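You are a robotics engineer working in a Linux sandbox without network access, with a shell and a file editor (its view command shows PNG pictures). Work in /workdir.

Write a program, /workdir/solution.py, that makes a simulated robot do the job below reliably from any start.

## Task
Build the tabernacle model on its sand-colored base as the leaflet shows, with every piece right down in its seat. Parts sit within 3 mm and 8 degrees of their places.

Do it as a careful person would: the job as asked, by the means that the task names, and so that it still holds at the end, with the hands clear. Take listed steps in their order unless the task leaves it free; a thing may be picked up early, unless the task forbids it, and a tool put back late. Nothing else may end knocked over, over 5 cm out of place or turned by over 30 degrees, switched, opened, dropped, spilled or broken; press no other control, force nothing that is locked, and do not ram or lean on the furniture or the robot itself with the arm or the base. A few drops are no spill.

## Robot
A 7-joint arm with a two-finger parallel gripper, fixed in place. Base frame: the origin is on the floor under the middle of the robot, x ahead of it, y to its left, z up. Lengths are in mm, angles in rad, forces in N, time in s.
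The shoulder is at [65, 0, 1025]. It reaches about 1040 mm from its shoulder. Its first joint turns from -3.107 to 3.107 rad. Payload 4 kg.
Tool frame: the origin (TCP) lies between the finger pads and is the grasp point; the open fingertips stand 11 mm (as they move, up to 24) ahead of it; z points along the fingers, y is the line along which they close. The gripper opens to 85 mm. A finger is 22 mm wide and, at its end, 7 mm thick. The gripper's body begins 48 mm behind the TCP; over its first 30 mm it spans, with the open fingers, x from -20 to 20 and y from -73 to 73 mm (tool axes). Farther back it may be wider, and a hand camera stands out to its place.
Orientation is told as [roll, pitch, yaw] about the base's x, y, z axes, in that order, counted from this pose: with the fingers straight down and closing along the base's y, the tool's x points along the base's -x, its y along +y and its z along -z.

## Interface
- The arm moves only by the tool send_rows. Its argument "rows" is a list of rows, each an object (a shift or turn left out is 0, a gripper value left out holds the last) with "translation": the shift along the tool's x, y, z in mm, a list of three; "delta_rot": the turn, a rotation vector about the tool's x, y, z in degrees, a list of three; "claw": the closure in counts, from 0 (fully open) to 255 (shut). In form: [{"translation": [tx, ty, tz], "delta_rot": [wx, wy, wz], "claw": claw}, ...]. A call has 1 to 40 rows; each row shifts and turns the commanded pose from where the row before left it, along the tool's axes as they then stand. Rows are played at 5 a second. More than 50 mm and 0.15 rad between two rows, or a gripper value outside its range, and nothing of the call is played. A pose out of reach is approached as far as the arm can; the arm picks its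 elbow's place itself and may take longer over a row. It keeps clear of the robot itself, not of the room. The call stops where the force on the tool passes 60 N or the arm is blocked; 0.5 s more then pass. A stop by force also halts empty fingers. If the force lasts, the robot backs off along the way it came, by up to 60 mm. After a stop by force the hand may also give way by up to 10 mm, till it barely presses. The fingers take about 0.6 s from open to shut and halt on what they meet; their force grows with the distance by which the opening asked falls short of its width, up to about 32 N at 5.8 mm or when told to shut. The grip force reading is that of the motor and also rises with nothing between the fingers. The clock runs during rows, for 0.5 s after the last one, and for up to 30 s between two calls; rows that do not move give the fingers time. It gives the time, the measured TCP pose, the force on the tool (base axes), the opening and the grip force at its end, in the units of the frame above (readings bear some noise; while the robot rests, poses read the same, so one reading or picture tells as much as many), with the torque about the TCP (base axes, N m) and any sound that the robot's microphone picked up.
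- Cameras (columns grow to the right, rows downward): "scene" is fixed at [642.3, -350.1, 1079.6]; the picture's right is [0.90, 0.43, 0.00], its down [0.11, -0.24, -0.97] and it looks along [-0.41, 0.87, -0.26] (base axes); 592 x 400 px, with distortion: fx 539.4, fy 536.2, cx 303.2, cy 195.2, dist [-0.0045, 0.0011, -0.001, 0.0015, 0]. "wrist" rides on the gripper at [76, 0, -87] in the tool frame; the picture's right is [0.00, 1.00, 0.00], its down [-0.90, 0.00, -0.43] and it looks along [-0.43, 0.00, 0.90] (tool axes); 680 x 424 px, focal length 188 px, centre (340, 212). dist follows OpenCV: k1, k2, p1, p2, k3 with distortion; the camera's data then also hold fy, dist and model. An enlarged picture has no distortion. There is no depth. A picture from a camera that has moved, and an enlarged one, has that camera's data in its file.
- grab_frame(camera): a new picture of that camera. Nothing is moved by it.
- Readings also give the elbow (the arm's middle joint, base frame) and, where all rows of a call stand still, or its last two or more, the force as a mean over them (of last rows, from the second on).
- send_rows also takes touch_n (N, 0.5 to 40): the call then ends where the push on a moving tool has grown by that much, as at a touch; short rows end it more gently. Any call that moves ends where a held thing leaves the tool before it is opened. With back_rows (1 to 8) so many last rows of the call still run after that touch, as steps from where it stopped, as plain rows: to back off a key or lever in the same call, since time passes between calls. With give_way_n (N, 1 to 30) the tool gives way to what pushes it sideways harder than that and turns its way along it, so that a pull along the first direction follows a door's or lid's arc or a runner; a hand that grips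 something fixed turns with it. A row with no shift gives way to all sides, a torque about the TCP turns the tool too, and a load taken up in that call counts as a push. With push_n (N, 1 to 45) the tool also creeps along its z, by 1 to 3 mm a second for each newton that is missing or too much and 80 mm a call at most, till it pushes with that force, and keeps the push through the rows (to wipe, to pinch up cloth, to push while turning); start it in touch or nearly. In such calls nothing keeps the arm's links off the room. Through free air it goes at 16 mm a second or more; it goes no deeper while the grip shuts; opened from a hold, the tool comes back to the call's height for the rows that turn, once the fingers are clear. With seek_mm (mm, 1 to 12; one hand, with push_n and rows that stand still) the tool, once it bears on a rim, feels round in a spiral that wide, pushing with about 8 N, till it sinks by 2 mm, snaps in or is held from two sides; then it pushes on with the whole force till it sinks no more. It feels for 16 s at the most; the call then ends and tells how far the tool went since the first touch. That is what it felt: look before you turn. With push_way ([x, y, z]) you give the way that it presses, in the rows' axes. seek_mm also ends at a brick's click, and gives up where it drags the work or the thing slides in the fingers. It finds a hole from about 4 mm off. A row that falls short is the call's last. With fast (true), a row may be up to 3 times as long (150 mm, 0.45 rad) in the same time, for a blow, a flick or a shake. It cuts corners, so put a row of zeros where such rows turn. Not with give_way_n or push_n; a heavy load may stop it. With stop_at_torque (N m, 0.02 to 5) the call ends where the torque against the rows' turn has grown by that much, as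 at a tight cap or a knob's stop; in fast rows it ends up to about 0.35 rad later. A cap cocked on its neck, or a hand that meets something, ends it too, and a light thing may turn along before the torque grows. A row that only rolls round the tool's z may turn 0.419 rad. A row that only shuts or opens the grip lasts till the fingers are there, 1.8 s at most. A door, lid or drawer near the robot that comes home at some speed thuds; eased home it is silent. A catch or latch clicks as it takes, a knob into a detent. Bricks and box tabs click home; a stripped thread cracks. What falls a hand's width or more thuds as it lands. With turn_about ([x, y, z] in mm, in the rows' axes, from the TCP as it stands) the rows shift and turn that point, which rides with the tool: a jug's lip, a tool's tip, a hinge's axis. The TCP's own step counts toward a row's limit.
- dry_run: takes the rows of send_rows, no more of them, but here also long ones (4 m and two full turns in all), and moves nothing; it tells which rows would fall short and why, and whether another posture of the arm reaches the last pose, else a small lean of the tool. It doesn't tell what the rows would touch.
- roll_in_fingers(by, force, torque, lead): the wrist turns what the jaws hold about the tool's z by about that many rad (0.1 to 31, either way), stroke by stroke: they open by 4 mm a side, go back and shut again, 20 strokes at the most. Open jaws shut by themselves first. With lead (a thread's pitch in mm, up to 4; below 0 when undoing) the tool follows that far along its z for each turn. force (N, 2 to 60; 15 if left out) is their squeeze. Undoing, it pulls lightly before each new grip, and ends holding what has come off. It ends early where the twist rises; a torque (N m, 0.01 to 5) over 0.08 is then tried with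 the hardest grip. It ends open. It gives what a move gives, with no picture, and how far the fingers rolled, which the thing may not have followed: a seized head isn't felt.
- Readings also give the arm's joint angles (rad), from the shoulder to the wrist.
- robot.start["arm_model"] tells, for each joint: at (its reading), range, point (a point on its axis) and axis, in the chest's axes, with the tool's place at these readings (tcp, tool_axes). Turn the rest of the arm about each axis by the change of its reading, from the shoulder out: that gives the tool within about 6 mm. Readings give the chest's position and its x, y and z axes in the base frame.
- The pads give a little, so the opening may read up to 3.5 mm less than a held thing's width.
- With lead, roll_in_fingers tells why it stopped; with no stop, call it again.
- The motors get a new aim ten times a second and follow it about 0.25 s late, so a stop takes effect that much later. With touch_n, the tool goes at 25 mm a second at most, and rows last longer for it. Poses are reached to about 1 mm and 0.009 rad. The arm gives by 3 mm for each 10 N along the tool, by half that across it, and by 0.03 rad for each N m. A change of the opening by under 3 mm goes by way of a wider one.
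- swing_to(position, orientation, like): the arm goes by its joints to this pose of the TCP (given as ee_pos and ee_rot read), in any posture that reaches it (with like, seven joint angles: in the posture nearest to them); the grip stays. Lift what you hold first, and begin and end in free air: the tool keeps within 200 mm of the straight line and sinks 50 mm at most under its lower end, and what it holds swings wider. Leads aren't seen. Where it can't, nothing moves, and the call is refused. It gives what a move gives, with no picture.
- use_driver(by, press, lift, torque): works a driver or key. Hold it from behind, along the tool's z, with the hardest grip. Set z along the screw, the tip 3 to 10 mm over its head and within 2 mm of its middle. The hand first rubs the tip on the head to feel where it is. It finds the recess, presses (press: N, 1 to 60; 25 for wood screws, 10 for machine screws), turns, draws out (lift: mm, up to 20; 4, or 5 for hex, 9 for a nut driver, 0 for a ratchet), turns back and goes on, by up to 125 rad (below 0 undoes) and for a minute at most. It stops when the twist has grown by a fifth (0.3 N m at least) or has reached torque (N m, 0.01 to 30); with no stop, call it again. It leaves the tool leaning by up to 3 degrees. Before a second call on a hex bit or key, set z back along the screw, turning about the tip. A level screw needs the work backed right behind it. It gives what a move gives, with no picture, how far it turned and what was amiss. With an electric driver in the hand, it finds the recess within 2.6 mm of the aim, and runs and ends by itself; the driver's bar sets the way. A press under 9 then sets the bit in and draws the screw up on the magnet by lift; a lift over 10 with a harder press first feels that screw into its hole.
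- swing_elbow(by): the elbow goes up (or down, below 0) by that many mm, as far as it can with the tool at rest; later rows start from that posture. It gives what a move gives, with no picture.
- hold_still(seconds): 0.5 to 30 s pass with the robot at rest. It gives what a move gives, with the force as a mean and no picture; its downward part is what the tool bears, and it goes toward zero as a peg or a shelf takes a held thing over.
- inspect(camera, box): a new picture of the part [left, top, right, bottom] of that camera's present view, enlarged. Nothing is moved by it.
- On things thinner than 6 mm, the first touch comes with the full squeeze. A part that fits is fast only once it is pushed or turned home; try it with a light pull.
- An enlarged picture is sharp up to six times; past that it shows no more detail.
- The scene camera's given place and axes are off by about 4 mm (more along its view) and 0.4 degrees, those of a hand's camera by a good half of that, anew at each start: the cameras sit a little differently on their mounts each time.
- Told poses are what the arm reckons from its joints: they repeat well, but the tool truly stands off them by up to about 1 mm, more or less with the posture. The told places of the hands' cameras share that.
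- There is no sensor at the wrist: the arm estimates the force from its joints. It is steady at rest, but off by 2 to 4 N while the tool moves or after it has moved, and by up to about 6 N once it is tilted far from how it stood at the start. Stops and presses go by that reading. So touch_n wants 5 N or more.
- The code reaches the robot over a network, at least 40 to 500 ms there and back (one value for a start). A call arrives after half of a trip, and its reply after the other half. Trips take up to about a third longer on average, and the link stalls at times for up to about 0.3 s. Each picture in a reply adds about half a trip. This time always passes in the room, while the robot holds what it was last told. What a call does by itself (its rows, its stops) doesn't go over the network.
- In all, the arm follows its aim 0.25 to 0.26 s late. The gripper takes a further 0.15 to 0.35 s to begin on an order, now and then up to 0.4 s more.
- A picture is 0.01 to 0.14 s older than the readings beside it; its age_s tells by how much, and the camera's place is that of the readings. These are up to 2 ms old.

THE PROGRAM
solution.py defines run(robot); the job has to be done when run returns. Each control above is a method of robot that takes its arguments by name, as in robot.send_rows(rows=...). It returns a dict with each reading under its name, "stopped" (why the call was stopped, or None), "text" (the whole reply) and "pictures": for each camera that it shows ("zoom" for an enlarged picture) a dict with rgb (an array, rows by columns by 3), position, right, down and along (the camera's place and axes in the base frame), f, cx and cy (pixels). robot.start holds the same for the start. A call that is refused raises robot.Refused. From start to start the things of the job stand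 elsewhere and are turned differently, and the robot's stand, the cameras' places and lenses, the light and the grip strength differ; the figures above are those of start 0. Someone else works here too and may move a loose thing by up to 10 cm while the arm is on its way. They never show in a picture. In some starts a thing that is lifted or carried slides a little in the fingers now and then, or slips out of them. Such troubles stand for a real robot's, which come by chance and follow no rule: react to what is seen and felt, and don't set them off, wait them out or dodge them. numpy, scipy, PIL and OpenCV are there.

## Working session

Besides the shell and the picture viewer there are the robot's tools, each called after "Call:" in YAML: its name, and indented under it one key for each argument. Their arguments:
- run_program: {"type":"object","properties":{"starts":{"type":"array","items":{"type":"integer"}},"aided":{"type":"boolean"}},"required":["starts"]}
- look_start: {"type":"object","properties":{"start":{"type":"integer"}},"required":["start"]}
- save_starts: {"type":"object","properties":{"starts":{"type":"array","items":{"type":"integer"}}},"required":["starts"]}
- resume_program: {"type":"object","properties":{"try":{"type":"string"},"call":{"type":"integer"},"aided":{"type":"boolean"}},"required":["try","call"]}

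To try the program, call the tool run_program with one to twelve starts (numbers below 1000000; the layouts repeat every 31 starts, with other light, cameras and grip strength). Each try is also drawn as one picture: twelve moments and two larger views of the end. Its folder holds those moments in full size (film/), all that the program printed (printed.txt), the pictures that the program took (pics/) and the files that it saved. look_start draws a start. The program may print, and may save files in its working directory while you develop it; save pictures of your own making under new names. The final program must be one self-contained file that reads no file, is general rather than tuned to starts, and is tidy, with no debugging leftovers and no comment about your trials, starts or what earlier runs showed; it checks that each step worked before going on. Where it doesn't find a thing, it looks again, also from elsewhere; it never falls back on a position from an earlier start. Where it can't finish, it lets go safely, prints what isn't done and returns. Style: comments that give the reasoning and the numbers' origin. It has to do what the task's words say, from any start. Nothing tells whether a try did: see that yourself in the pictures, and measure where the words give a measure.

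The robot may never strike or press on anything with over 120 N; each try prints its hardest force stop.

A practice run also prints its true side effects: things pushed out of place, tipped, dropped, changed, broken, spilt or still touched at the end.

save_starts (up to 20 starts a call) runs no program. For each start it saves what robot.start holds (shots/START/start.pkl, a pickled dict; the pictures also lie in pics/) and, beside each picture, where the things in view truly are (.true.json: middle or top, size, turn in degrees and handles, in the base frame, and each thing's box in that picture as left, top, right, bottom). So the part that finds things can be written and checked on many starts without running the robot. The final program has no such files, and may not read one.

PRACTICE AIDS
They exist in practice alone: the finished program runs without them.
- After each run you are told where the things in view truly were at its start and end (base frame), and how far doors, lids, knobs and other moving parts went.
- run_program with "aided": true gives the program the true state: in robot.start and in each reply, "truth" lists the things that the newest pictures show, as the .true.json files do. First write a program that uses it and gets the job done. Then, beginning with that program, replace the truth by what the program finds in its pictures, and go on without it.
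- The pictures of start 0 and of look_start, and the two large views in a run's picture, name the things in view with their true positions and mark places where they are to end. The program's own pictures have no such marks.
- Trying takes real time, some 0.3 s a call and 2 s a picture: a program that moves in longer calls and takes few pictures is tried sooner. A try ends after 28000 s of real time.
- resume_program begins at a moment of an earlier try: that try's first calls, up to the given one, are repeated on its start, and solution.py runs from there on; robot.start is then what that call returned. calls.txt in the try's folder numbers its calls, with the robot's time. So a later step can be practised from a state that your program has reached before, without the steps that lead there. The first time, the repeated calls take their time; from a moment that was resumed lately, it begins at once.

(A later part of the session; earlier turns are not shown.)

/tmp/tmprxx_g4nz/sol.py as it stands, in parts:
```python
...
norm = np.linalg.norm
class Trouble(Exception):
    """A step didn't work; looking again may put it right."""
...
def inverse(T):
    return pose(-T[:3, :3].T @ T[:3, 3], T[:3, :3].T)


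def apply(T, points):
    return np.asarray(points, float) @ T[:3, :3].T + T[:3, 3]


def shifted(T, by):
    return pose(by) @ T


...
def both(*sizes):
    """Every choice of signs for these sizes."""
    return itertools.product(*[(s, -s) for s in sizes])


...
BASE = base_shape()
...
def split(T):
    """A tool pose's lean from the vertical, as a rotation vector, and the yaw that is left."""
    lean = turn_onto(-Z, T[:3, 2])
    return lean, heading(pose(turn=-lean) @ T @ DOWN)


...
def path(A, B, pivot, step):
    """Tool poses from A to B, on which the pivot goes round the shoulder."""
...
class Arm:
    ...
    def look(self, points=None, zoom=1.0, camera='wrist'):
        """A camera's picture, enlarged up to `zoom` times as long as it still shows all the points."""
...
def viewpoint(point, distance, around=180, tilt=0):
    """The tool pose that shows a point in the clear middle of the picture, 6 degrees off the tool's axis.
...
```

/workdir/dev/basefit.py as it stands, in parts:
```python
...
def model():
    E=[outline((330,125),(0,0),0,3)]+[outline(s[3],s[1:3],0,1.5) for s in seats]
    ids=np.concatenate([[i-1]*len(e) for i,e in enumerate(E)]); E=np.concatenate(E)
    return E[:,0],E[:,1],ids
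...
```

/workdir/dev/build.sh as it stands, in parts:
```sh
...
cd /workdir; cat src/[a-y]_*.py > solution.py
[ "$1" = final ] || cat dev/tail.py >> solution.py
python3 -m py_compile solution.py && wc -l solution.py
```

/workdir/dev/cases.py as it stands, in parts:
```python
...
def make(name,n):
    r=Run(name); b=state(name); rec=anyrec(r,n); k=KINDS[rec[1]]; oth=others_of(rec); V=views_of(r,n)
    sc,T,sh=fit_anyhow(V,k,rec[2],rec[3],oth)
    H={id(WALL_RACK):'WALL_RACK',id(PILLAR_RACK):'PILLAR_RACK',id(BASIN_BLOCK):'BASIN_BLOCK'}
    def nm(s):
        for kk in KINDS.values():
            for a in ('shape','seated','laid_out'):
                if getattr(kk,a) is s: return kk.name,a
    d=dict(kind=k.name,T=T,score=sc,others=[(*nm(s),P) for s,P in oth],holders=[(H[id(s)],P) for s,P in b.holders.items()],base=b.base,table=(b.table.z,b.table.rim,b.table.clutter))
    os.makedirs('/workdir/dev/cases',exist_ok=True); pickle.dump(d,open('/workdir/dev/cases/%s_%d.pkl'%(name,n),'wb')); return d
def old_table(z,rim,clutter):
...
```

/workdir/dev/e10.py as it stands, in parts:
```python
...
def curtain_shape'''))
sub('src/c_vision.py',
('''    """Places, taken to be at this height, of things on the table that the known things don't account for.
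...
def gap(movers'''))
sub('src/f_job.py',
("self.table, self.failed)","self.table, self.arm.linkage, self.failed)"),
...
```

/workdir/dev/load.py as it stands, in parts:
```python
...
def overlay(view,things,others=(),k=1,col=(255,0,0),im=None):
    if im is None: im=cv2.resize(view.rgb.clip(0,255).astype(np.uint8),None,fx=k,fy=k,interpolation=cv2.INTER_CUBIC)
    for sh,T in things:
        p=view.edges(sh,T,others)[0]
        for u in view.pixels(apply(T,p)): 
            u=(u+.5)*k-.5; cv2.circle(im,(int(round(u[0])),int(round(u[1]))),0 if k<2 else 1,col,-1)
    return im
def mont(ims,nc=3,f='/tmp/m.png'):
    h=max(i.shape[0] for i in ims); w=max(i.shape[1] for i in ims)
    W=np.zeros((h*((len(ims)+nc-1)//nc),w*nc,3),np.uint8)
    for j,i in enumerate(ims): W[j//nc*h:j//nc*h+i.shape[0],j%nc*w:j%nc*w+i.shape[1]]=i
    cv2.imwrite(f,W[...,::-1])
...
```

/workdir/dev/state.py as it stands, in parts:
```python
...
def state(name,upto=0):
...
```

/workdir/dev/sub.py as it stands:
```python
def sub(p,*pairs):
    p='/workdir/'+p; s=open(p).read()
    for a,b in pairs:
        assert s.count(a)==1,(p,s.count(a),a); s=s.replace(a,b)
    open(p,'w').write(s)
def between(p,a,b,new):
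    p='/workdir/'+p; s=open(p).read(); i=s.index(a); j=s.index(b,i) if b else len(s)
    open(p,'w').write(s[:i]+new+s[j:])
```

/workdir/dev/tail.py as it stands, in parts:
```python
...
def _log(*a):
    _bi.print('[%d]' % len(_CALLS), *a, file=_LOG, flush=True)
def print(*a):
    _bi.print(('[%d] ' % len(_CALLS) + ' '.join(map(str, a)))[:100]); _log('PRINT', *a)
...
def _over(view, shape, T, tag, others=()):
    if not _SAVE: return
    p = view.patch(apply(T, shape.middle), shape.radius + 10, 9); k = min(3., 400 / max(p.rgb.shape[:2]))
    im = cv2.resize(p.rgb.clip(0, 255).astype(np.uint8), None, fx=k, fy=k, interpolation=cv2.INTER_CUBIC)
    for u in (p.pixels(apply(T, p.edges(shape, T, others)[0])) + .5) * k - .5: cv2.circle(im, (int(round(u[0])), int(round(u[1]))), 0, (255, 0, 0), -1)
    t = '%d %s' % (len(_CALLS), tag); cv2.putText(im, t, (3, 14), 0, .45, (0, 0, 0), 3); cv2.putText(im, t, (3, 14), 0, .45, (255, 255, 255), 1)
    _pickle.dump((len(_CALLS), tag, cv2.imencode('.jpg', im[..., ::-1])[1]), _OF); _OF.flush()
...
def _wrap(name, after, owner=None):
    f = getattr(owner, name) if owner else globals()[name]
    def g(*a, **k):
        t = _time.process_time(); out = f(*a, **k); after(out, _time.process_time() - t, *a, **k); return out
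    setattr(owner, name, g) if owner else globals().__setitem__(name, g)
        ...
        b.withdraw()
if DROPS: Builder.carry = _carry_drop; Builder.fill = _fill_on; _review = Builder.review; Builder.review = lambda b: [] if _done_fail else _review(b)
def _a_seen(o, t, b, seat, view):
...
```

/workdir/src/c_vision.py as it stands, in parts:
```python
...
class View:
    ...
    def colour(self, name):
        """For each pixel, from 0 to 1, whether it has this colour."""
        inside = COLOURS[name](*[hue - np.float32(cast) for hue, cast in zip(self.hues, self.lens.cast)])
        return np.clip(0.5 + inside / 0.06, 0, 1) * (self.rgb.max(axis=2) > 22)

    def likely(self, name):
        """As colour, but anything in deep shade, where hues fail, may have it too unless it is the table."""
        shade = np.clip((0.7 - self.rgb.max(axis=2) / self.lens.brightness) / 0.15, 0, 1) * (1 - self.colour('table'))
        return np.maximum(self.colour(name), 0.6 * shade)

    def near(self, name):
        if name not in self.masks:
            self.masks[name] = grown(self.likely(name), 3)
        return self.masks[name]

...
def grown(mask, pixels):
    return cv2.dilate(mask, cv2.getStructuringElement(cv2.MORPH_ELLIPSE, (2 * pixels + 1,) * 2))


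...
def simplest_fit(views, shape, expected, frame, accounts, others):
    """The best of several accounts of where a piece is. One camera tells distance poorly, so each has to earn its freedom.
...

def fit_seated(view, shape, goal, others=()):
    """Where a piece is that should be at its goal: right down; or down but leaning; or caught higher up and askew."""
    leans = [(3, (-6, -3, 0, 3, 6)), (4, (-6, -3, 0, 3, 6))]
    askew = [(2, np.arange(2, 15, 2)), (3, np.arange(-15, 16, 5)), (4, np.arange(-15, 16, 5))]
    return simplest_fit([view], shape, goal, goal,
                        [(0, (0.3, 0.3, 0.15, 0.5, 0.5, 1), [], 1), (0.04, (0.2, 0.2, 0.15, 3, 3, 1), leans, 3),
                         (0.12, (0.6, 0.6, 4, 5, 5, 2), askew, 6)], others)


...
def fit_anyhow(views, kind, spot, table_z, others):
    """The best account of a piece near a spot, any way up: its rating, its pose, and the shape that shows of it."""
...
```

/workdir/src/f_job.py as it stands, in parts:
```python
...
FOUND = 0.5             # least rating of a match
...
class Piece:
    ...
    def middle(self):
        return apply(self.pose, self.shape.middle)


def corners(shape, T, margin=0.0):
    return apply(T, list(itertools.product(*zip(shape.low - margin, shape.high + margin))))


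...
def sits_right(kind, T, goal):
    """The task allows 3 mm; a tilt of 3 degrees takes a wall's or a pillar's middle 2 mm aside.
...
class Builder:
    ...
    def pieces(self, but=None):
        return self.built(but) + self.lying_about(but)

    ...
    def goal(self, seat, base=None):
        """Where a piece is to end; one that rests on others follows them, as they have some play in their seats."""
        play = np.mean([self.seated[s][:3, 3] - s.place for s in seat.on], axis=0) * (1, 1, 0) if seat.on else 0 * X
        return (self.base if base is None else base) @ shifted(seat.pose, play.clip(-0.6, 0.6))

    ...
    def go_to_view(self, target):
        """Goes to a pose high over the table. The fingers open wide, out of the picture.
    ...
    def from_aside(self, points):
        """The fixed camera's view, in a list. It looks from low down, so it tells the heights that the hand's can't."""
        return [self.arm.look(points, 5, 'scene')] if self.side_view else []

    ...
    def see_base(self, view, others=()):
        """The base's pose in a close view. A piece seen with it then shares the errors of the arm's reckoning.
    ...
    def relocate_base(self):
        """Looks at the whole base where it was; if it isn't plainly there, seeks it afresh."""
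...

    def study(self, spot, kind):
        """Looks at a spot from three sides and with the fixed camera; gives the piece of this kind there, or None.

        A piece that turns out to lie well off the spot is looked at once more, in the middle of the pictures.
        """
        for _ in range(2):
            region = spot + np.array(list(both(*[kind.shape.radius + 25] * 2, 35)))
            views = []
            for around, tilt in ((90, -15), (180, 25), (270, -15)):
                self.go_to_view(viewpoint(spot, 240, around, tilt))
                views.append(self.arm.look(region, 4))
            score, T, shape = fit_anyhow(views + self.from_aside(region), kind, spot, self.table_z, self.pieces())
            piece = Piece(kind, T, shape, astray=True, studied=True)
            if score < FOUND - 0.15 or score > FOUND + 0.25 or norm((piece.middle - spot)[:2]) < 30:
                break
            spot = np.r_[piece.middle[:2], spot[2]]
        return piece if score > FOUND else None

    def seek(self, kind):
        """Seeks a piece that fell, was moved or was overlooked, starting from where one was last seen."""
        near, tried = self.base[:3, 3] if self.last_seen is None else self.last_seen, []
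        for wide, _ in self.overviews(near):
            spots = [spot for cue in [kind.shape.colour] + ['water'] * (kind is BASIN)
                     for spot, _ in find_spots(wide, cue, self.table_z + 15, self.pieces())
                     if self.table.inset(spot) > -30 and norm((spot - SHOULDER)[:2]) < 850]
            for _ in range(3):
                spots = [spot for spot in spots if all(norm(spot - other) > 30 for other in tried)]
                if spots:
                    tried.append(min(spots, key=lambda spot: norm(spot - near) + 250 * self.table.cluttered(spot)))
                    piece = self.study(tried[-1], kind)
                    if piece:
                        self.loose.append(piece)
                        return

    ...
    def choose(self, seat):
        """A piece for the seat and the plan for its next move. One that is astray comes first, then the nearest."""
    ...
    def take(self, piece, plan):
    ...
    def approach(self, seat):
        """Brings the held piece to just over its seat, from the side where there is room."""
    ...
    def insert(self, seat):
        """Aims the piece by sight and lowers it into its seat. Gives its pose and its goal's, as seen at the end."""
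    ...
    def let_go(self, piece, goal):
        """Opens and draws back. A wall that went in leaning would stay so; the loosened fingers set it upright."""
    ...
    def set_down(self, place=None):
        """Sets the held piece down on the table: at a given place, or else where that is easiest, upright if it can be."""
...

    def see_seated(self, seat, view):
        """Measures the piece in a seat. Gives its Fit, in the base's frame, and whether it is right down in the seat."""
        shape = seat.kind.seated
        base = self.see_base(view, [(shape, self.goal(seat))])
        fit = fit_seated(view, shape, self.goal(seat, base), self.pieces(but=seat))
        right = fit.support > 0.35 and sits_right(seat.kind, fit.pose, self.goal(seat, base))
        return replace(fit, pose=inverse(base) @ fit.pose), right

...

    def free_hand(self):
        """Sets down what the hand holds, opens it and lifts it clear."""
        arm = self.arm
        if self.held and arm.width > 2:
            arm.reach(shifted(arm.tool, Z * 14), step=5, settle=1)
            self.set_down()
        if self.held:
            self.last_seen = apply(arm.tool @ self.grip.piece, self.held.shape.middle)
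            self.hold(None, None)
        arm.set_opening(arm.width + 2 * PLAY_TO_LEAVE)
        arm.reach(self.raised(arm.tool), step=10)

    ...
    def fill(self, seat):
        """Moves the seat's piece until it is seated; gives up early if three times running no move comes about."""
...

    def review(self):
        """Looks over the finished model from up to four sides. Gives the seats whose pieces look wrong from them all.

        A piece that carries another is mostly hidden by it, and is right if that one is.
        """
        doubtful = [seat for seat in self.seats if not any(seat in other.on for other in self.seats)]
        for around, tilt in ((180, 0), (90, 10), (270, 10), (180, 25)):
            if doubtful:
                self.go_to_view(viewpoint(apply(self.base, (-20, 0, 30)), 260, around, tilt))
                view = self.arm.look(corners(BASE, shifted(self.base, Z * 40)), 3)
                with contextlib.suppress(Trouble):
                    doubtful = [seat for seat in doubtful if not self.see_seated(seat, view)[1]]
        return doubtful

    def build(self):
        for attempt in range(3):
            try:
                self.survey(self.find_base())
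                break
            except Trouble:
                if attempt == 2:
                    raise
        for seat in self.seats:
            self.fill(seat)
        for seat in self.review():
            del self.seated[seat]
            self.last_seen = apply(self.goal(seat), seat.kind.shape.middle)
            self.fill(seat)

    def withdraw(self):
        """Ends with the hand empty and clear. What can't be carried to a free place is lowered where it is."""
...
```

```bash
cd /workdir/dev && cat > /tmp/e1.py <<'EOF'
import sys; sys.path.insert(0,'/workdir/dev')
from sub import *
sub('src/c_vision.py',
("""    def near(self, name):
        if name not in self.masks:
            self.masks[name] = grown(self.likely(name), 3)
""",
"""    def near(self, name):
        if name not in self.masks:      # the basin's rim is so thin that its water may be all the colour that shows
            self.masks[name] = grown(np.maximum(self.likely(name), self.colour('water') * (name == 'copper')), 3)
"""),
("def fit_seated(view, shape, goal, others=()):","def fit_seated(views, shape, goal, others=()):"),
("    return simplest_fit([view], shape, goal, goal,","    return simplest_fit(views, shape, goal, goal,"))
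between('src/f_job.py',"    def study(self, spot, kind):","    def seek(self",
'''    def look_round(self, spot, kind):
        """Close views of a spot from three sides, and the fixed camera's; wide enough for a piece of this kind."""
        region, views = spot + np.array(list(both(*[kind.shape.radius + 25] * 2, 35))), []
        for around, tilt in ((90, -15), (180, 25), (270, -15)):
            self.go_to_view(viewpoint(spot, 240, around, tilt))
            views.append(self.arm.look(region, 4))
        return views + self.from_aside(region)

    def study(self, spot, kind):
        """The piece of this kind near a spot, or None. One that seems to lie well off it is looked at once more."""
        for _ in range(2):
            score, T, shape = fit_anyhow(self.look_round(spot, kind), kind, spot, self.table_z, self.pieces())
            piece = Piece(kind, T, shape, astray=True, studied=True)
            if not FOUND - 0.15 < score < FOUND + 0.25 or norm((piece.middle - spot)[:2]) < 30:
                break
            spot = np.r_[piece.middle[:2], spot[2]]
        return piece if score > FOUND else None

''')
between('src/f_job.py',"    def see_seated(self, seat, view):","    def free_hand(self",
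'''    def see_seated(self, seat, views):
        """Measures the piece in a seat. Gives its pose in the base's frame if it is right down there, else None."""
        shape = seat.kind.seated
        base = self.see_base(views[0], [(shape, self.goal(seat))])
        fit = fit_seated(views, shape, self.goal(seat, base), self.pieces(but=seat))
        right = fit.support > 0.35 and sits_right(seat.kind, fit.pose, self.goal(seat, base))
        return inverse(base) @ fit.pose if right else None

    def confirm(self, seat, view):
        """Notes whether a seat is rightly filled. One picture can deceive, so a doubt is settled from all round."""
        found = self.see_seated(seat, [view])
        self.last_seen = apply(self.goal(seat), seat.kind.seated.middle)
        if found is None:
            found = self.see_seated(seat, self.look_round(self.last_seen, seat.kind))
        self.seated.pop(seat, None)
        if found is not None:
            self.seated[seat] = found

    def advance(self, seat):
        """One move towards filling the seat."""
        piece, plan = self.choose(seat)
        self.take(piece, plan)
        if plan.staging:
            self.set_down(plan.goal)
            return
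        self.approach(seat)
        self.let_go(*self.insert(seat))
        self.confirm(seat, self.arm.look(corners(seat.kind.seated, self.goal(seat), 30), 3.5))
        if seat not in self.seated:
            raise Trouble("it doesn't sit right after the release")

''')
between('src/f_job.py',"    def review(self):","    def build(self",
'''    def review(self):
        """Looks over the finished model. A piece that carries another is mostly hidden, and is right if that one is."""
        self.relocate_base()
        self.go_to_view(viewpoint(apply(self.base, (-20, 0, 30)), 260))
        view = self.arm.look(corners(BASE, shifted(self.base, Z * 40)), 3)
        for seat in self.seats:
            if not any(seat in other.on for other in self.seats):
                self.confirm(seat, view)

''')
sub('src/f_job.py',
("""        for seat in self.review():
            del self.seated[seat]
            self.last_seen = apply(self.goal(seat), seat.kind.shape.middle)
            self.fill(seat)
""",
"""        self.review()
        for seat in self.seats:
            if seat not in self.seated:
                self.last_seen = apply(self.goal(seat), seat.kind.seated.middle)
                self.fill(seat)
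"""))
EOF
python3 /tmp/e1.py; grep -n "def _a_seen" -A3 tail.py; cat load.py
```

```text
127:def _a_seen(o, t, b, seat, view):
128-    _log('CHECK', seat.kind.name, o[1], '%.2f' % o[0].support, o[0].count, 't%.1f' % t); _over(view, seat.kind.seated, b.base @ o[0].pose, 'check %s %s %.2f' % (seat.kind.name, o[1], o[0].support), b.pieces(but=seat))
129-_wrap('see_seated', _a_seen, Builder)
130-_wrap('add', lambda o, t, b, p: _log('FOUND', p.kind.name, p.pose[:3, 3], np.degrees(heading(p.pose)).round(1)), Builder)
import glob,pickle,time,sys,json
src=''.join(open(f).read() for f in sorted(glob.glob('/workdir/src/[a-y]_*.py')))
import tempfile; _d=tempfile.mkdtemp(); open(_d+'/sol.py','w').write(src); sys.path.insert(0,_d)
import sol
from sol import *
np.set_printoptions(suppress=True,precision=2,linewidth=170)
def overlay(view,things,others=(),k=1,col=(255,0,0),im=None):
    if im is None: im=cv2.resize(view.rgb.clip(0,255).astype(np.uint8),None,fx=k,fy=k,interpolation=cv2.INTER_CUBIC)
    for sh,T in things:
        p=view.edges(sh,T,others)[0]
        for u in view.pixels(apply(T,p)): 
            u=(u+.5)*k-.5; cv2.circle(im,(int(round(u[0])),int(round(u[1]))),0 if k<2 else 1,col,-1)
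    return im
def mont(ims,nc=3,f='/tmp/m.png'):
    h=max(i.shape[0] for i in ims); w=max(i.shape[1] for i in ims)
    W=np.zeros((h*((len(ims)+nc-1)//nc),w*nc,3),np.uint8)
    for j,i in enumerate(ims): W[j//nc*h:j//nc*h+i.shape[0],j%nc*w:j%nc*w+i.shape[1]]=i
    cv2.imwrite(f,W[...,::-1])
def label(im,t):
    im=np.ascontiguousarray(im); cv2.putText(im,t,(3,14),0,.45,(0,0,0),3); cv2.putText(im,t,(3,14),0,.45,(255,255,255),1); return im
def six(T): return np.r_[T[:3,3],np.degrees(cv2.Rodrigues(T[:3,:3].copy())[0].ravel())]
import re
def seq(f):
    f=open(f,'rb'); out=[]
    while True:
        try: out.append(pickle.load(f))
        except Exception: return out
class Run:
    def __init__(s,name):
        s.dir=glob.glob('/workdir/runs/'+name)[0]
        s.calls=seq(s.dir+'/calls.seq') if glob.glob(s.dir+'/calls.seq') else pickle.load(open(s.dir+'/calls.pkl','rb'))[1]
        files=sorted(glob.glob(s.dir+'/pics/*_zoom.png'),key=lambda f:int(f.split('/')[-1].split('_')[0]))
        idx=[i+1 for i,c in enumerate(s.calls) if c[0]=='inspect']
        s.file=dict(zip(idx,files)); s.log=open(s.dir+'/log.txt').read()
        v=[float(x) for x in re.findall(r'-?\d+\.?\d*(?:e-?\d+)?',re.search(r'CAL (.*)',s.log).group(1))]
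        s.lens=Lens(pose(v[:3],rad(v[3:6])),np.array(v[13:15])); s.base=pose(v[6:9],rad(v[9:12]))
        m=re.search(r'SCENE (.*)',s.log)
        if m:
            u=[float(x) for x in re.findall(r'-?\d+\.?\d*(?:e-?\d+)?',m.group(1))]; s.scene=Lens(pose(u[:3],rad(u[3:6])),np.array(u[6:8]),u[8])
        if len(v)>15: s.lens.brightness=v[15]
        else: learn_cast(s.view(min(s.file)),s.lens)
    def view(s,n):
        r=s.calls[n-1][2]; p=dict(r['pictures']['zoom']); p['rgb']=cv2.imread(s.file[n])[...,::-1]
        w=[c[2]['gripper_width'] for c in s.calls[:n] if 'gripper_width' in c[2]][-1]
        cam=s.calls[n-1][1]['camera']
        if cam=='scene':
            rec=[c[2] for c in s.calls[:n] if 'ee_pos' in c[2]][-1]
            return View.of(p,s.scene,pose(rec['ee_pos'],Rotation.from_euler('xyz',rec['ee_rot']).as_matrix())@DOWN,w)
        return View.of(p,s.lens,camera_of(p)@inverse(CAMERA_ON_TOOL),w)
    def truth(s,n,name):
        for k in range(n,0,-1):
            t=s.calls[k-1][2].get('truth')
            if t: return [x for x in t if x['name']==name]
def true_pose(t,shape):
    return pose(np.array(t['centre'])-Z*shape.high[2]/2,Z*rad(t['yaw']))
def dec(x,view):
    if isinstance(x,str) and x=='@view': return view
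    if isinstance(x,str) and x.startswith('@'): return eval(x[1:],sol.__dict__)
    if isinstance(x,list): return [dec(y,view) for y in x]
    return x
def vis(r,fn,pick=lambda n,a,o:True):
    last=None
    for n,f,a,o in pickle.load(open(r.dir+'/vis.pkl','rb')):
        if f==fn and pick(n,a,o):
            if last is None or last[0]!=n: last=n,r.view(n)
            yield n,dec(a,last[1]),o
```

```bash
cd /workdir/dev && cat > /tmp/e1.py <<'EOF'
import sys; sys.path.insert(0,'/workdir/dev')
from sub import *
sub('src/f_job.py',
("""        self.relocate_base()
        self.go_to_view(viewpoint(apply(self.base, (-20""","""        self.go_to_view(viewpoint(apply(self.base, (-20"""),
("""                self.confirm(seat, view)
""","""                with contextlib.suppress(Trouble):      # the walls may shade the base too much to measure by it
                    self.confirm(seat, view)
"""))
between('dev/tail.py',"def _a_seen(","_wrap('add'",
'''def _a_seen(o, t, b, seat, views):
    f = _LF[0]
    _log('CHECK', seat.kind.name, o is not None, '%.2f' % f.support, f.count, 'nv', len(views), 't%.1f' % t)
    for view in views: _over(view, seat.kind.seated, f.pose, 'check %s %s %.2f' % (seat.kind.name, o is not None, f.support), b.pieces(but=seat))
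_LF = [None]; _wrap('fit_seated', lambda o, *a: _LF.__setitem__(0, o))
_wrap('see_seated', _a_seen, Builder)
''')
sub('dev/tail.py',("Builder.review = lambda b: [] if","Builder.review = lambda b: None if"))
EOF
python3 /tmp/e1.py; ./build.sh; cat > /tmp/st.py <<'EOF'
import re,glob,sys,numpy as np,collections
np.set_printoptions(precision=2,suppress=True,linewidth=200)
pat=sys.argv[1]
B=[];H=collections.defaultdict(list);C=collections.defaultdict(list);M=collections.defaultdict(list)
for f in sorted(glob.glob('/workdir/runs/%s/log.txt'%pat)):
    L=open(f).read(); n=f.split('/')[-2]
    b=[(float(m.group(2)),int(m.group(3)),int(m.group(1))) for m in re.finditer(r'\[(\d+)\]   base (\S+) (\d+)',L) if int(m.group(3))>=40]
    print(n,sorted(b)[:4])
    for m in re.finditer(r'\[(\d+)\]   held (.*?) (\d\.\d\d) ',L): H[m.group(2)].append((float(m.group(3)),n[9:],int(m.group(1))))
    for m in re.finditer(r'\[(\d+)\] CHECK (.*?) \w+ (\d\.\d\d) ',L): C[m.group(2)].append((float(m.group(3)),n[9:],int(m.group(1))))
    L2=L[L.index('PLAN'):]
    for m in re.finditer(r'\[(\d+)\]   match (.*?) (\d\.\d\d) ',L2): M[m.group(2)].append((float(m.group(3)),n[9:],int(m.group(1))))
for nm,D in (('held',H),('check',C),('measure',M)):
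    print(nm)
    for k,v in D.items(): print('  ',k,'med %.2f'%np.median([x[0] for x in v]),' '.join('%.2f@%s:%d'%x for x in sorted(v)[:4]))
EOF
python3 /tmp/st.py '021_*'
```

```text
2474 solution.py
021_start62 [(0.29, 987, 4), (0.37, 433, 500), (0.39, 402, 500), (0.41, 390, 500)]
021_start63 [(0.32, 980, 4), (0.61, 315, 435), (0.61, 315, 435), (0.61, 316, 435)]
021_start64 [(0.2, 552, 626), (0.25, 551, 798), (0.3, 987, 4), (0.39, 481, 795)]
021_start65 [(0.31, 987, 4), (0.32, 525, 412), (0.58, 690, 409), (0.6, 665, 412)]
021_start66 [(0.31, 987, 4), (0.48, 117, 450), (0.48, 151, 465), (0.5, 117, 450)]
021_start67 [(0.31, 981, 4), (0.53, 196, 435), (0.56, 187, 435), (0.59, 98, 406)]
021_start69 [(0.31, 987, 4), (0.59, 374, 432), (0.59, 374, 432), (0.59, 374, 432)]
021_start70 [(0.31, 987, 4), (0.54, 114, 449), (0.54, 330, 454), (0.55, 117, 449)]
021_start71 [(0.3, 986, 4), (0.46, 377, 486), (0.46, 378, 486), (0.46, 378, 486)]
021_start72 [(0.32, 987, 4), (0.65, 148, 452), (0.65, 148, 452), (0.66, 151, 431)]
021_start73 [(0.32, 987, 4), (0.56, 381, 392), (0.56, 381, 392), (0.58, 227, 364)]
021_start74 [(0.28, 134, 436), (0.3, 103, 432), (0.31, 981, 4), (0.42, 109, 436)]
held
   ark chest med 0.76 0.70@67:56 0.71@65:52 0.71@69:47 0.72@63:52
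   ark cover med 0.78 0.69@64:88 0.69@72:71 0.71@64:80 0.71@72:75
   lampstand med 0.79 0.74@65:84 0.74@67:88 0.74@67:92 0.74@71:122
   bread table med 0.70 0.57@62:156 0.62@64:132 0.62@69:108 0.62@73:114
   incense altar med 0.81 0.38@71:162 0.42@71:171 0.42@71:171 0.45@71:167
   pillar med 0.77 0.67@65:196 0.69@64:214 0.69@65:175 0.69@65:204
   veil med 0.76 0.66@64:246 0.68@65:236 0.68@69:225 0.68@71:289
   door screen med 0.73 0.66@71:310 0.67@65:257 0.67@66:261 0.68@63:257
   bronze altar med 0.87 0.78@70:298 0.80@72:281 0.80@72:285 0.81@64:288
   laver foot med 0.77 0.69@72:310 0.72@65:305 0.72@69:295 0.72@70:318
   laver basin med 0.80 0.73@73:319 0.74@72:338 0.74@72:346 0.74@73:315
   short wall med 0.76 0.67@73:343 0.68@73:335 0.68@73:339 0.71@63:330
   long wall med 0.76 0.66@63:398 0.66@72:444 0.67@63:381 0.67@72:423
check
   ark chest med 0.81 0.70@62:98 0.74@64:71 0.75@71:92 0.78@73:57
   ark cover med 0.74 0.61@71:112 0.63@62:500 0.64@62:118 0.64@64:91
   lampstand med 0.76 0.59@62:500 0.61@64:448 0.66@71:486 0.68@62:139
   bread table med 0.77 0.69@64:135 0.70@62:159 0.71@63:116 0.71@65:123
   incense altar med 0.79 0.65@62:500 0.67@73:439 0.70@71:486 0.71@64:448
   pillar med 0.76 0.63@62:200 0.63@62:242 0.63@72:230 0.65@62:262
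   veil med 0.76 0.57@62:500 0.57@64:448 0.66@71:486 0.68@62:283
   door screen med 0.75 0.54@62:500 0.55@64:448 0.63@71:486 0.63@73:439
   bronze altar med 0.81 0.68@62:500 0.68@64:448 0.75@71:486 0.76@65:502
   laver foot med 0.76 0.74@67:307 0.75@62:361 0.75@70:329 0.75@74:309
   laver basin med 0.81 0.22@64:452 0.23@64:448 0.23@64:450 0.23@64:454
   short wall med 0.88 0.76@71:402 0.79@67:347 0.81@62:406 0.82@64:359
   long wall med 0.88 0.69@74:391 0.74@64:404 0.75@62:452 0.75@65:498
measure
   ark chest med 0.88 0.84@62:79 0.85@64:53 0.87@73:39 0.88@66:49
   ark cover med 0.90 0.85@62:100 0.87@64:73 0.87@65:57 0.88@71:94
   lampstand med 0.87 0.82@62:120 0.85@64:93 0.86@67:81 0.86@71:114
   bread table med 0.80 0.77@64:117 0.77@71:135 0.78@62:141 0.78@73:99
   incense altar med 0.91 0.89@62:161 0.90@64:137 0.90@65:125 0.90@66:131
   pillar med 0.86 0.78@63:200 0.81@69:197 0.82@62:181 0.82@62:223
   veil med 0.87 0.81@62:264 0.82@64:239 0.84@71:281 0.85@65:229
   door screen med 0.87 0.80@62:285 0.81@64:259 0.83@71:302 0.85@65:249
   bronze altar med 0.90 0.84@62:323 0.84@64:281 0.85@73:267 0.87@71:323
   laver foot med 0.79 0.75@62:343 0.77@65:290 0.77@71:343 0.78@64:301
   laver basin med 0.92 0.90@71:363 0.91@65:310 0.91@69:300 0.91@72:331
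   short wall med 0.79 0.69@64:341 0.73@71:384 0.73@73:328 0.77@62:384
   long wall med 0.79 0.70@62:454 0.71@62:408 0.71@64:361 0.71@64:386
```

```bash
cd /workdir/dev && grep "^\[43[2-9]\]\|^\[44[0-3]\]" ../runs/021_start74/log.txt | cut -c1-150; grep "^\[16[0-9]\]\|^\[17[0-5]\]" ../runs/021_start71/log.txt | cut -c1-150;  cat > /tmp/t2.py <<'EOF'
import sys; sys.path.insert(0,'/workdir/dev')
from cases import *
r=Run('021_start74'); b=state('021_start74',18)
ims=[]
for n in (431,435):
    v=r.view(n); ims.append(overlay(v,[(BASE,r.base)],b.pieces()))
r=Run('021_start71')
for n in (161,162): ims.append(cv2.resize(r.view(n).rgb.clip(0,255).astype(np.uint8),(680,424)))
mont(ims,2)
EOF
python3 /tmp/t2.py
```

```text
[432]   held long wall 0.74 312 dfoot [ 0.14 -0.31  0.07] drot [ 0.1   0.15 -0.24] nv 2 t2.7
[432]   base 0.50 100 [ 0.07 -0.1   0.33 -0.03 -0.05  0.06] t0.1
[432]   base 0.30 103 [ 0.38  9.85 -0.14  0.01  0.08  1.28] t0.1
[433]     send_rows 4 {} [363.8, 338.4, 847.3] F [1.4, -1.5, -0.9] w 6.6 q357 [0.2, -0.2, 1.7] 
[433]   TRUE long wall [363. 339. 800.] -45.0 tilt 0
[434]     send_rows 11 {'touch_n': 7} [364.7, 338.0, 841.8] F [-0.4, -1.9, -1.4] w 6.6 q357 [0.2, -0.2, 1.7] stopped in row 7: the force on the tool c
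[434]   TRUE long wall [364. 338. 794.] -45.0 tilt 1
[436]   held long wall 0.75 278 dfoot [ 0.12 -0.07  0.03] drot [ 0.01  0.12 -0.04] nv 2 t2.4
[436]   base 0.42 109 [ 2.33  0.11 -0.23  0.04  0.15 -0.08] t0.1
[436]   base 0.28 134 [ 3.58  9.    0.06  0.03  0.09 -2.24] t0.1
[436]   misfit [1.08 8.54 0.27] [-0.96  0.44  8.54]
[437]     send_rows 25 {} [364.1, 338.0, 839.7] F [1.6, -3.2, -0.2] w 6.6 q357 [0.2, -0.2, 1.7] 
[437] WIGGLE
[438]     send_rows 8 {'touch_n': 7} [364.4, 337.6, 833.8] F [2.9, -2.7, 5.9] w 6.6 q357 [0.2, -0.2, 1.7] 
[440]   held long wall 0.74 246 dfoot [-0.09  0.13 -0.1 ] drot [ 0.05 -0.11  0.4 ] nv 2 t2.8
[440]   base 0.49 102 [-0.04 -0.44 -0.1   0.06  0.16 -0.27] t0.1
[440]   base 0.50 101 [ 0.06 -0.51 -0.14  0.06  0.16 -0.36] t0.2
[440]   misfit [0.87 0.48 0.5 ] [-0.46  0.7   0.48]
[441]     send_rows 3 {} [364.5, 337.6, 833.8] F [1.0, 0.4, -0.6] w 14.0 q357 [0.2, -0.2, 1.7] 
[442]     send_rows 10 {} [363.9, 338.3, 884.8] F [-0.4, -2.0, -1.6] w 14.0 q357 [0.2, -0.1, 1.6] 
[443]   base 0.54 244 [ 0.13 -0.01 -0.72 -0.04  0.02  0.23] t0.1
[443]   base 0.54 244 [ 0.13 -0.01 -0.72 -0.04  0.01  0.24] t0.2
[443]   misfit [ 0.23 -0.1   0.38] [-0.23  0.09 -0.1 ]
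[443] CHECK long wall True 0.79 159 t1.5
[160]     send_rows 36 {} [357.9, 533.1, 819.3] F [-0.6, 0.1, -0.7] w 16.0 q357 [-0.5, 0.4, 1.1] 
[160]   TRUE incense altar [369. 523. 786.] -42.0 tilt 6
[162]   held incense altar 0.38 248 dfoot [0.03 0.21 0.05] drot [ 0.01  0.01 -0.02] nv 2 t1.1
[162]   held incense altar 0.52 170 dfoot [ 0.79  0.34 -0.91] drot [ 0.    3.15 -0.02] nv 1 t1.0
[162]   base 0.90 242 [-0.06  0.47 -0.84  0.04  0.04 -0.01] t0.1
[163]     send_rows 2 {} [356.4, 532.8, 819.2] F [-0.3, 0.3, -1.1] w 16.0 q357 [-0.5, 0.4, 1.1] 
[164]     send_rows 7 {'touch_n': 7} [356.5, 533.3, 812.3] F [0.9, 0.1, 0.2] w 16.0 q357 [-0.5, 0.4, 1.1] stopped in row 5: the force on the tool chan
[164]   TRUE incense altar [367. 523. 779.] -42.0 tilt 6
[165]     send_rows 4 {} [356.6, 532.9, 815.6] F [-0.2, 1.3, 0.0] w 16.0 q357 [-0.5, 0.4, 1.1] 
[165]   TRUE incense altar [368. 523. 782.] -42.0 tilt 6
[167]   held incense altar 0.45 293 dfoot [ 0.07 -0.02 18.89] drot [-0.    0.02  0.04] nv 2 t1.6
[167]   held incense altar 0.51 165 dfoot [-0.81  0.25 -1.3 ] drot [ 0.13 -0.87  0.01] nv 1 t0.9
[167]   base 0.87 261 [ 0.07  0.02 -0.85  0.01  0.04 -0.01] t0.1
[168]     send_rows 3 {} [356.7, 533.2, 822.6] F [-0.2, 0.2, -0.8] w 16.0 q357 [-0.5, 0.4, 1.1] 
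[168]   TRUE incense altar [368. 523. 789.] -42.0 tilt 6
[169]     send_rows 4 {'touch_n': 7} [356.7, 532.7, 821.5] F [-0.1, -0.3, 0.3] w 16.0 q357 [-0.5, 0.4, 1.1] 
[171]   held incense altar 0.42 293 dfoot [-9.05  0.39 -5.15] drot [ -0.06 -12.44  -0.06] nv 2 t1.3
[171]   held incense altar 0.42 181 dfoot [-0.01  0.04 -4.77] drot [0.02 0.   0.  ] nv 1 t0.7
[171]   base 0.88 260 [-0.16 -0.17 -0.85  0.03  0.03  0.04] t0.1
[172]     send_rows 10 {} [357.6, 531.5, 816.2] F [-0.6, 1.1, -0.7] w 16.0 q357 [-0.6, 0.3, 1.2] 
[172]   TRUE incense altar [363. 527. 780.] -42.0 tilt 6
[173]     send_rows 11 {'touch_n': 7} [357.7, 532.1, 814.5] F [0.1, 0.6, -0.8] w 16.0 q357 [-0.6, 0.3, 1.2] stopped in row 5: the force on the tool ch
[175]   held incense altar 0.46 307 dfoot [-3.67 -0.21 -7.11] drot [-0.02 -3.64 -0.02] nv 2 t1.5
[175]   held incense altar 0.64 169 dfoot [ -0.23   0.18 -13.05] drot [ 0.1  -2.46  0.01] nv 1 t0.7
[175]   base 0.88 209 [ 0.13  0.16 -0.94  0.03 -0.03 -0.04] t0.1
[175]   misfit [ 2.92 24.32  2.49] [ 3.02  0.77 24.32]
```

View /tmp/m.png

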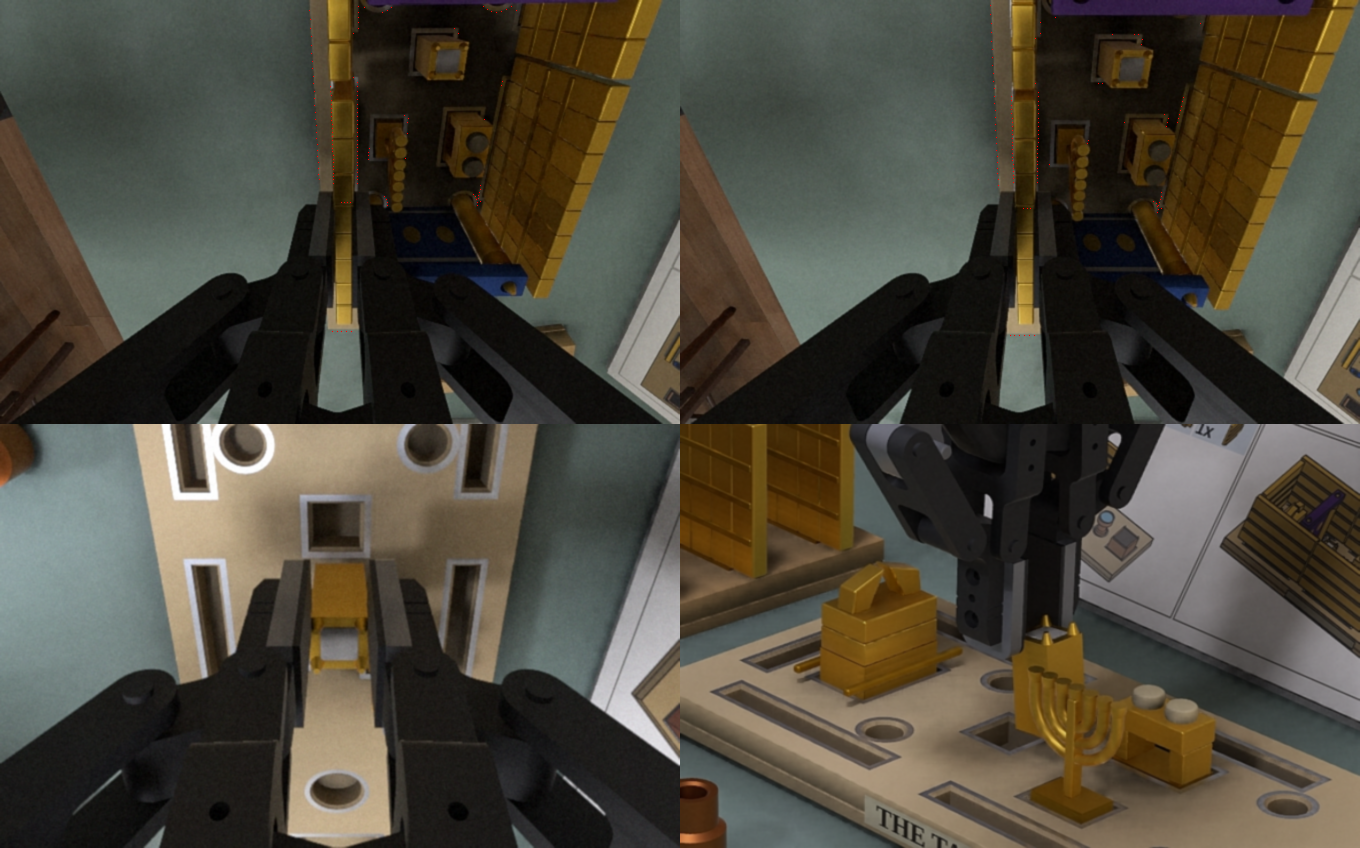

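```bash
cd /workdir/dev && grep "^\[15[2-9]\]" ../runs/021_start71/log.txt | cut -c1-150; grep "^\[17[5-9]\]\|^\[18[0-9]\]\|^\[19[0-2]\]" ../runs/021_start71/log.txt | grep -v "  base" | cut -c1-150; cat t_slide.py; python3 - <<'EOF'
import re,glob,numpy as np
for f in sorted(glob.glob('/workdir/runs/02[01]_*/log.txt'))+sorted(glob.glob('/workdir/runs/01[89]_*/log.txt')):
    for m in re.finditer(r'\[(\d+)\]   held (.*?) (\d\.\d\d) \d+ dfoot \[(.*?)\] drot \[(.*?)\] nv (\d)',open(f).read()):
        d=np.array(m.group(4).split(),float)
        if np.linalg.norm(d)>4 or float(m.group(3))<0.55: print(f.split('/')[-2],m.group(1),m.group(2),m.group(3),d,m.group(5),m.group(6))
EOF
```

```text
[152]     send_rows 10 {} [406.5, 515.9, 840.4] F [0.5, 1.6, -0.2] w 37.2 q357 [-0.1, 0.0, -0.2] 
[153]   base 0.88 415 [ 0.17 -0.01 -1.06  0.09 -0.08  0.03] t0.1
[153]   misfit [ 0.21 -0.02  0.19] [ 0.18  0.08 -0.02]
[153] CHECK bread table True 0.73 222 t0.8
[153]   misfit [293.07  -8.07   0.53] [ 120.62 -267.12   -8.07]
[153] PLAN incense altar cost 0.8 w16 tilt 0 slide 0 lean 0.0/0.0 t0.0 rt473 [268.83 253.17 739.87]
[154]     send_rows 15 {} [268.9, 253.1, 836.1] F [1.3, 0.1, 2.2] w 28.0 q357 [-0.1, 0.0, -0.2] 
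[155]   match incense altar 0.91 [ 268.06  253.54  739.85   -0.79    0.09 -137.57] moved [-0.77  0.37] t0.2
[156]     send_rows 2 {} [269.3, 253.6, 827.6] F [2.1, 1.2, 0.7] w 28.0 q357 [-0.1, 0.0, -0.2] 
[157]     send_rows 13 {'touch_n': 7} [268.7, 254.0, 781.1] F [-2.1, -0.3, 0.3] w 28.0 q357 [-0.1, 0.1, -0.2] 
[158]     send_rows 3 {} [268.7, 254.0, 781.1] F [-2.0, 0.0, 0.3] w 16.0 q357 [-0.1, 0.1, -0.2] 
[159]     send_rows 4 {'touch_n': 20} [268.2, 253.3, 794.9] F [0.3, 1.7, -1.5] w 16.0 q357 [-0.1, 0.1, -0.2] 
[159]   TRUE incense altar [267. 253. 774.] -137.0 tilt 0
[159] ROUTE 32 h [14 14 14 14 14 14 14 25 39 39 38] end 38 t2.3
[175]   held incense altar 0.46 307 dfoot [-3.67 -0.21 -7.11] drot [-0.02 -3.64 -0.02] nv 2 t1.5
[175]   held incense altar 0.64 169 dfoot [ -0.23   0.18 -13.05] drot [ 0.1  -2.46  0.01] nv 1 t0.7
[175]   misfit [ 2.92 24.32  2.49] [ 3.02  0.77 24.32]
[176]     send_rows 4 {} [357.4, 531.6, 816.6] F [-0.8, 1.6, -0.7] w 16.0 q357 [-0.6, 0.3, 1.2] 
[178]   held incense altar 0.70 338 dfoot [-2.98 -0.53  7.59] drot [0.05 7.13 0.07] nv 2 t1.3
[179]     send_rows 6 {} [352.0, 536.9, 812.8] F [-0.2, -0.6, 4.0] w 16.0 q357 [-0.5, 0.4, 1.1] 
[179]   TRUE incense altar [360. 529. 778.] -42.0 tilt 1
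[180]     send_rows 12 {'touch_n': 7} [348.5, 539.9, 809.9] F [-0.1, 0.6, -0.1] w 16.0 q357 [-0.5, 0.4, 1.1] stopped in row 6: the force on the tool c
[180]   TRUE incense altar [358. 531. 777.] -42.0 tilt 12
[182]   held incense altar 0.77 354 dfoot [-7.57 -0.2  -0.34] drot [ -0.06 -11.29  -0.04] nv 2 t1.4
[182]   misfit [ 3.04 11.71 11.22] [ 4.01  0.01 11.71]
[183]     send_rows 25 {} [348.2, 539.7, 809.7] F [0.4, 1.3, 3.7] w 16.0 q357 [-0.5, 0.4, 1.1] 
[183] WIGGLE
[184]     send_rows 10 {'touch_n': 7} [345.3, 542.0, 806.7] F [0.1, 2.6, 1.1] w 16.0 q357 [-0.5, 0.4, 1.1] stopped in row 5: the force on the tool cha
[184]   TRUE incense altar [356. 532. 776.] -42.0 tilt 22
[186]   held incense altar 0.84 276 dfoot [-4.91  0.01 -1.46] drot [-0.09 -9.48  0.03] nv 2 t1.3
[186]   misfit [ 4.31  9.35 20.53] [ 6.05 -0.17  9.35]
[187]     send_rows 5 {} [345.5, 542.4, 812.3] F [0.3, 1.0, 0.8] w 16.0 q357 [-0.5, 0.4, 1.1] 
[187]   TRUE incense altar [357. 532. 781.] -42.0 tilt 22
[189]   held incense altar 0.80 336 dfoot [-0.07 -0.01 -0.05] drot [-0.06 -0.1   0.05] nv 2 t1.5
[190]     send_rows 10 {} [355.3, 533.2, 814.9] F [1.1, 2.1, -0.7] w 16.0 q357 [-0.8, 0.2, 1.4] 
[190]   TRUE incense altar [357. 531. 781.] -42.0 tilt 1
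[191]     send_rows 11 {'touch_n': 7} [355.3, 534.5, 802.4] F [-1.7, 1.8, 5.5] w 16.0 q357 [-0.8, 0.2, 1.4] 
[191]   TRUE incense altar [357. 533. 768.] -42.0 tilt 0
import glob,re,numpy as np
S=[];n=0;C=[]
for f in sorted(glob.glob('/workdir/runs/0[12][0-9]_start*/log.txt')):
    if not re.search(r'/0(1[7-9]|2\d)_',f): continue
    L=open(f).read().split('\n'); fresh=False
    for l in L:
        if 'ROUTE' in l: fresh=True
        m=re.search(r'held (.*?) (0\.\d\d) \d+ dfoot \[(.*?)\] drot \[(.*?)\]',l)
        if m and fresh:
            fresh=False; n+=1; d=np.array([float(x) for x in m.group(3).split()]); r=np.array([float(x) for x in m.group(4).split()])
            if np.linalg.norm(d)>4 or float(m.group(2))<.5: S.append((f.split('/')[-2],l.split()[0],m.group(1),m.group(2),d.round(1).tolist(),round(r[1],1)))
print(n,len(S))
for s in sorted(S,key=lambda s:-s[4][2]): print(*s)
020_start34 157 incense altar 0.39 [ 0.06  0.26 12.6 ] -0.   -0.01 -0.01 2
020_start34 157 incense altar 0.47 [-0.01 -0.11 -2.53] -0.01  0.01 -0.02 1
020_start34 161 incense altar 0.37 [0.02 0.12 0.01] -0.    0.01 -0.03 2
020_start34 161 incense altar 0.50 [ -1.54   0.02 -10.88] -0.02 -0.94  0.01 1
020_start34 165 incense altar 0.40 [ 0.01 -0.05  0.06]  0.02 -0.    0.01 2
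020_start34 165 incense altar 0.47 [ -0.79   0.09 -10.92] -0.04  0.    0.02 1
020_start34 169 incense altar 0.41 [-0.05  0.02 -0.02]  0.01 -0.04 -0.01 2
020_start34 169 incense altar 0.48 [ -0.44   0.05 -11.16] -0.03  0.61 -0.   1
020_start34 172 incense altar 0.39 [0.02 0.04 0.03] -0.    0.   -0.01 2
020_start34 172 incense altar 0.47 [ -0.62   0.18 -11.33] -0.03  0.1   0.01 1
020_start34 176 incense altar 0.39 [ 0.01 -0.04  0.01] -0.02 -0.    0.   2
020_start34 176 incense altar 0.48 [ -0.34  -0.09 -11.1 ] -0.02  0.91  0.   1
020_start34 180 incense altar 0.40 [ 0.04 -0.02 -0.01] 0.01 0.03 0.02 2
020_start34 180 incense altar 0.46 [ -0.48   0.03 -11.15] 0.01 0.59 0.   1
020_start34 183 incense altar 0.38 [-0.    0.04 -0.05] -0.02 -0.   -0.01 2
020_start34 183 incense altar 0.49 [ -1.16  -0.09 -11.02] -0.   -0.43  0.   1
020_start34 187 incense altar 0.39 [ 0.    0.01 -0.  ] -0.01 -0.    0.02 2
020_start34 187 incense altar 0.47 [ -0.58  -0.02 -11.1 ] -0.04  0.33  0.02 1
020_start34 191 incense altar 0.41 [-0.   -0.    0.01]  0.   -0.    0.01 2
020_start34 191 incense altar 0.47 [ -3.23  -0.07 -10.65] -0.   -4.12  0.02 1
020_start34 369 veil 0.76 [-0.38  0.39  7.99]  0.14  1.89 -0.3  2
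020_start34 501 short wall 0.80 [-0.06  0.31  5.45]  0.02 -0.07 -0.11 2
020_start38 61 ark chest 0.80 [-0.07  0.24  4.81] -0.07 -0.06  0.07 2
020_start45 390 long wall 0.54 [1.7  0.49 0.89] -0.47  0.08 -0.14 2
021_start63 355 long wall 0.79 [2.26 0.39 4.73] 0.12 2.41 0.31 2
021_start63 422 long wall 0.74 [-5.43 -0.43 11.92]  0.63 -1.34 -0.09 2
021_start71 162 incense altar 0.38 [0.03 0.21 0.05]  0.01  0.01 -0.02 2
021_start71 162 incense altar 0.52 [ 0.79  0.34 -0.91]  0.    3.15 -0.02 1
021_start71 167 incense altar 0.45 [ 0.07 -0.02 18.89] -0.    0.02  0.04 2
021_start71 167 incense altar 0.51 [-0.81  0.25 -1.3 ]  0.13 -0.87  0.01 1
021_start71 171 incense altar 0.42 [-9.05  0.39 -5.15]  -0.06 -12.44  -0.06 2
021_start71 171 incense altar 0.42 [-0.01  0.04 -4.77] 0.02 0.   0.   1
021_start71 175 incense altar 0.46 [-3.67 -0.21 -7.11] -0.02 -3.64 -0.02 2
021_start71 175 incense altar 0.64 [ -0.23   0.18 -13.05]  0.1  -2.46  0.01 1
021_start71 178 incense altar 0.70 [-2.98 -0.53  7.59] 0.05 7.13 0.07 2
021_start71 182 incense altar 0.77 [-7.57 -0.2  -0.34]  -0.06 -11.29  -0.04 2
021_start71 186 incense altar 0.84 [-4.91  0.01 -1.46] -0.09 -9.48  0.03 2
021_start71 310 door screen 0.66 [-0.04  0.03  5.75]  0.04  0.02 -0.3  2
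021_start72 427 long wall 0.73 [2.09 0.34 5.49] -0.33  2.63  0.19 2
021_start73 233 veil 0.77 [-0.04  0.38  4.53]  0.07 -0.   -0.39 2
018_start1 700 long wall 0.69 [-1.23  0.4   5.32] -0.06 -1.33 -0.14 2
018_start12 505 door screen 0.76 [-0.08  0.15  4.52]  0.07 -0.03  0.03 2
018_start13 151 lampstand 0.49 [ 5.47 -0.15 16.05] 0.02 4.61 0.09 2
018_start13 151 lampstand 0.50 [ 3.41 -0.45 17.01]  0.01  2.27 -0.02 1
018_start15 2887 long wall 0.52 [0.3  0.14 0.26]  0.23 -0.02  0.28 2
018_start3 2406 long wall 0.77 [-5.7   0.24  0.05] -0.2  -4.98  0.   2
018_start5 100 lampstand 0.53 [0.17 0.16 0.08]  0.13  0.05 -0.31 2
018_start6 285 lampstand 0.13 [0.25 0.36 0.27] -0.04 -0.   -0.01 2
018_start6 646 pillar 0.51 [0.63 0.21 0.7 ] -0.08 -0.03  0.05 2
018_start6 860 short wall 0.83 [-2.31 -0.22  3.93]  0.46  0.63 -0.26 2
018_start6 913 long wall 0.78 [-0.03  0.08  6.01] -0.07  2.24 -0.06 2
019_start16 182 incense altar 0.80 [-0.04  0.22 13.7 ] -0.18 -0.06 -0.03 2
019_start16 263 pillar 0.78 [4.800e+00 1.000e-02 1.694e+01]  0.05  1.92 -0.01 2
019_start19 664 short wall 0.77 [ 0.19 -0.03  6.46]  0.29 -0.78 -0.59 2
019_start19 685 long wall 0.79 [1.57 0.34 7.54] -0.06  2.59  0.1  2
019_start19 756 long wall 0.66 [-2.04  0.06 12.02]  0.24 -0.06 -0.33 2
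019_start2 253 pillar 0.82 [ 3.17 -0.14 13.74] -0.17  1.89 -0.01 2
019_start4 324 veil 0.73 [-0.28  0.06  8.81]  0.08 -0.45  0.   2
019_start46 265 bread table 0.51 [0.3  0.3  0.29]  0.04 -0.03  0.18 2
019_start8 599 long wall 0.51 [0.27 0.2  0.23] -0.11  0.04  0.05 2
```

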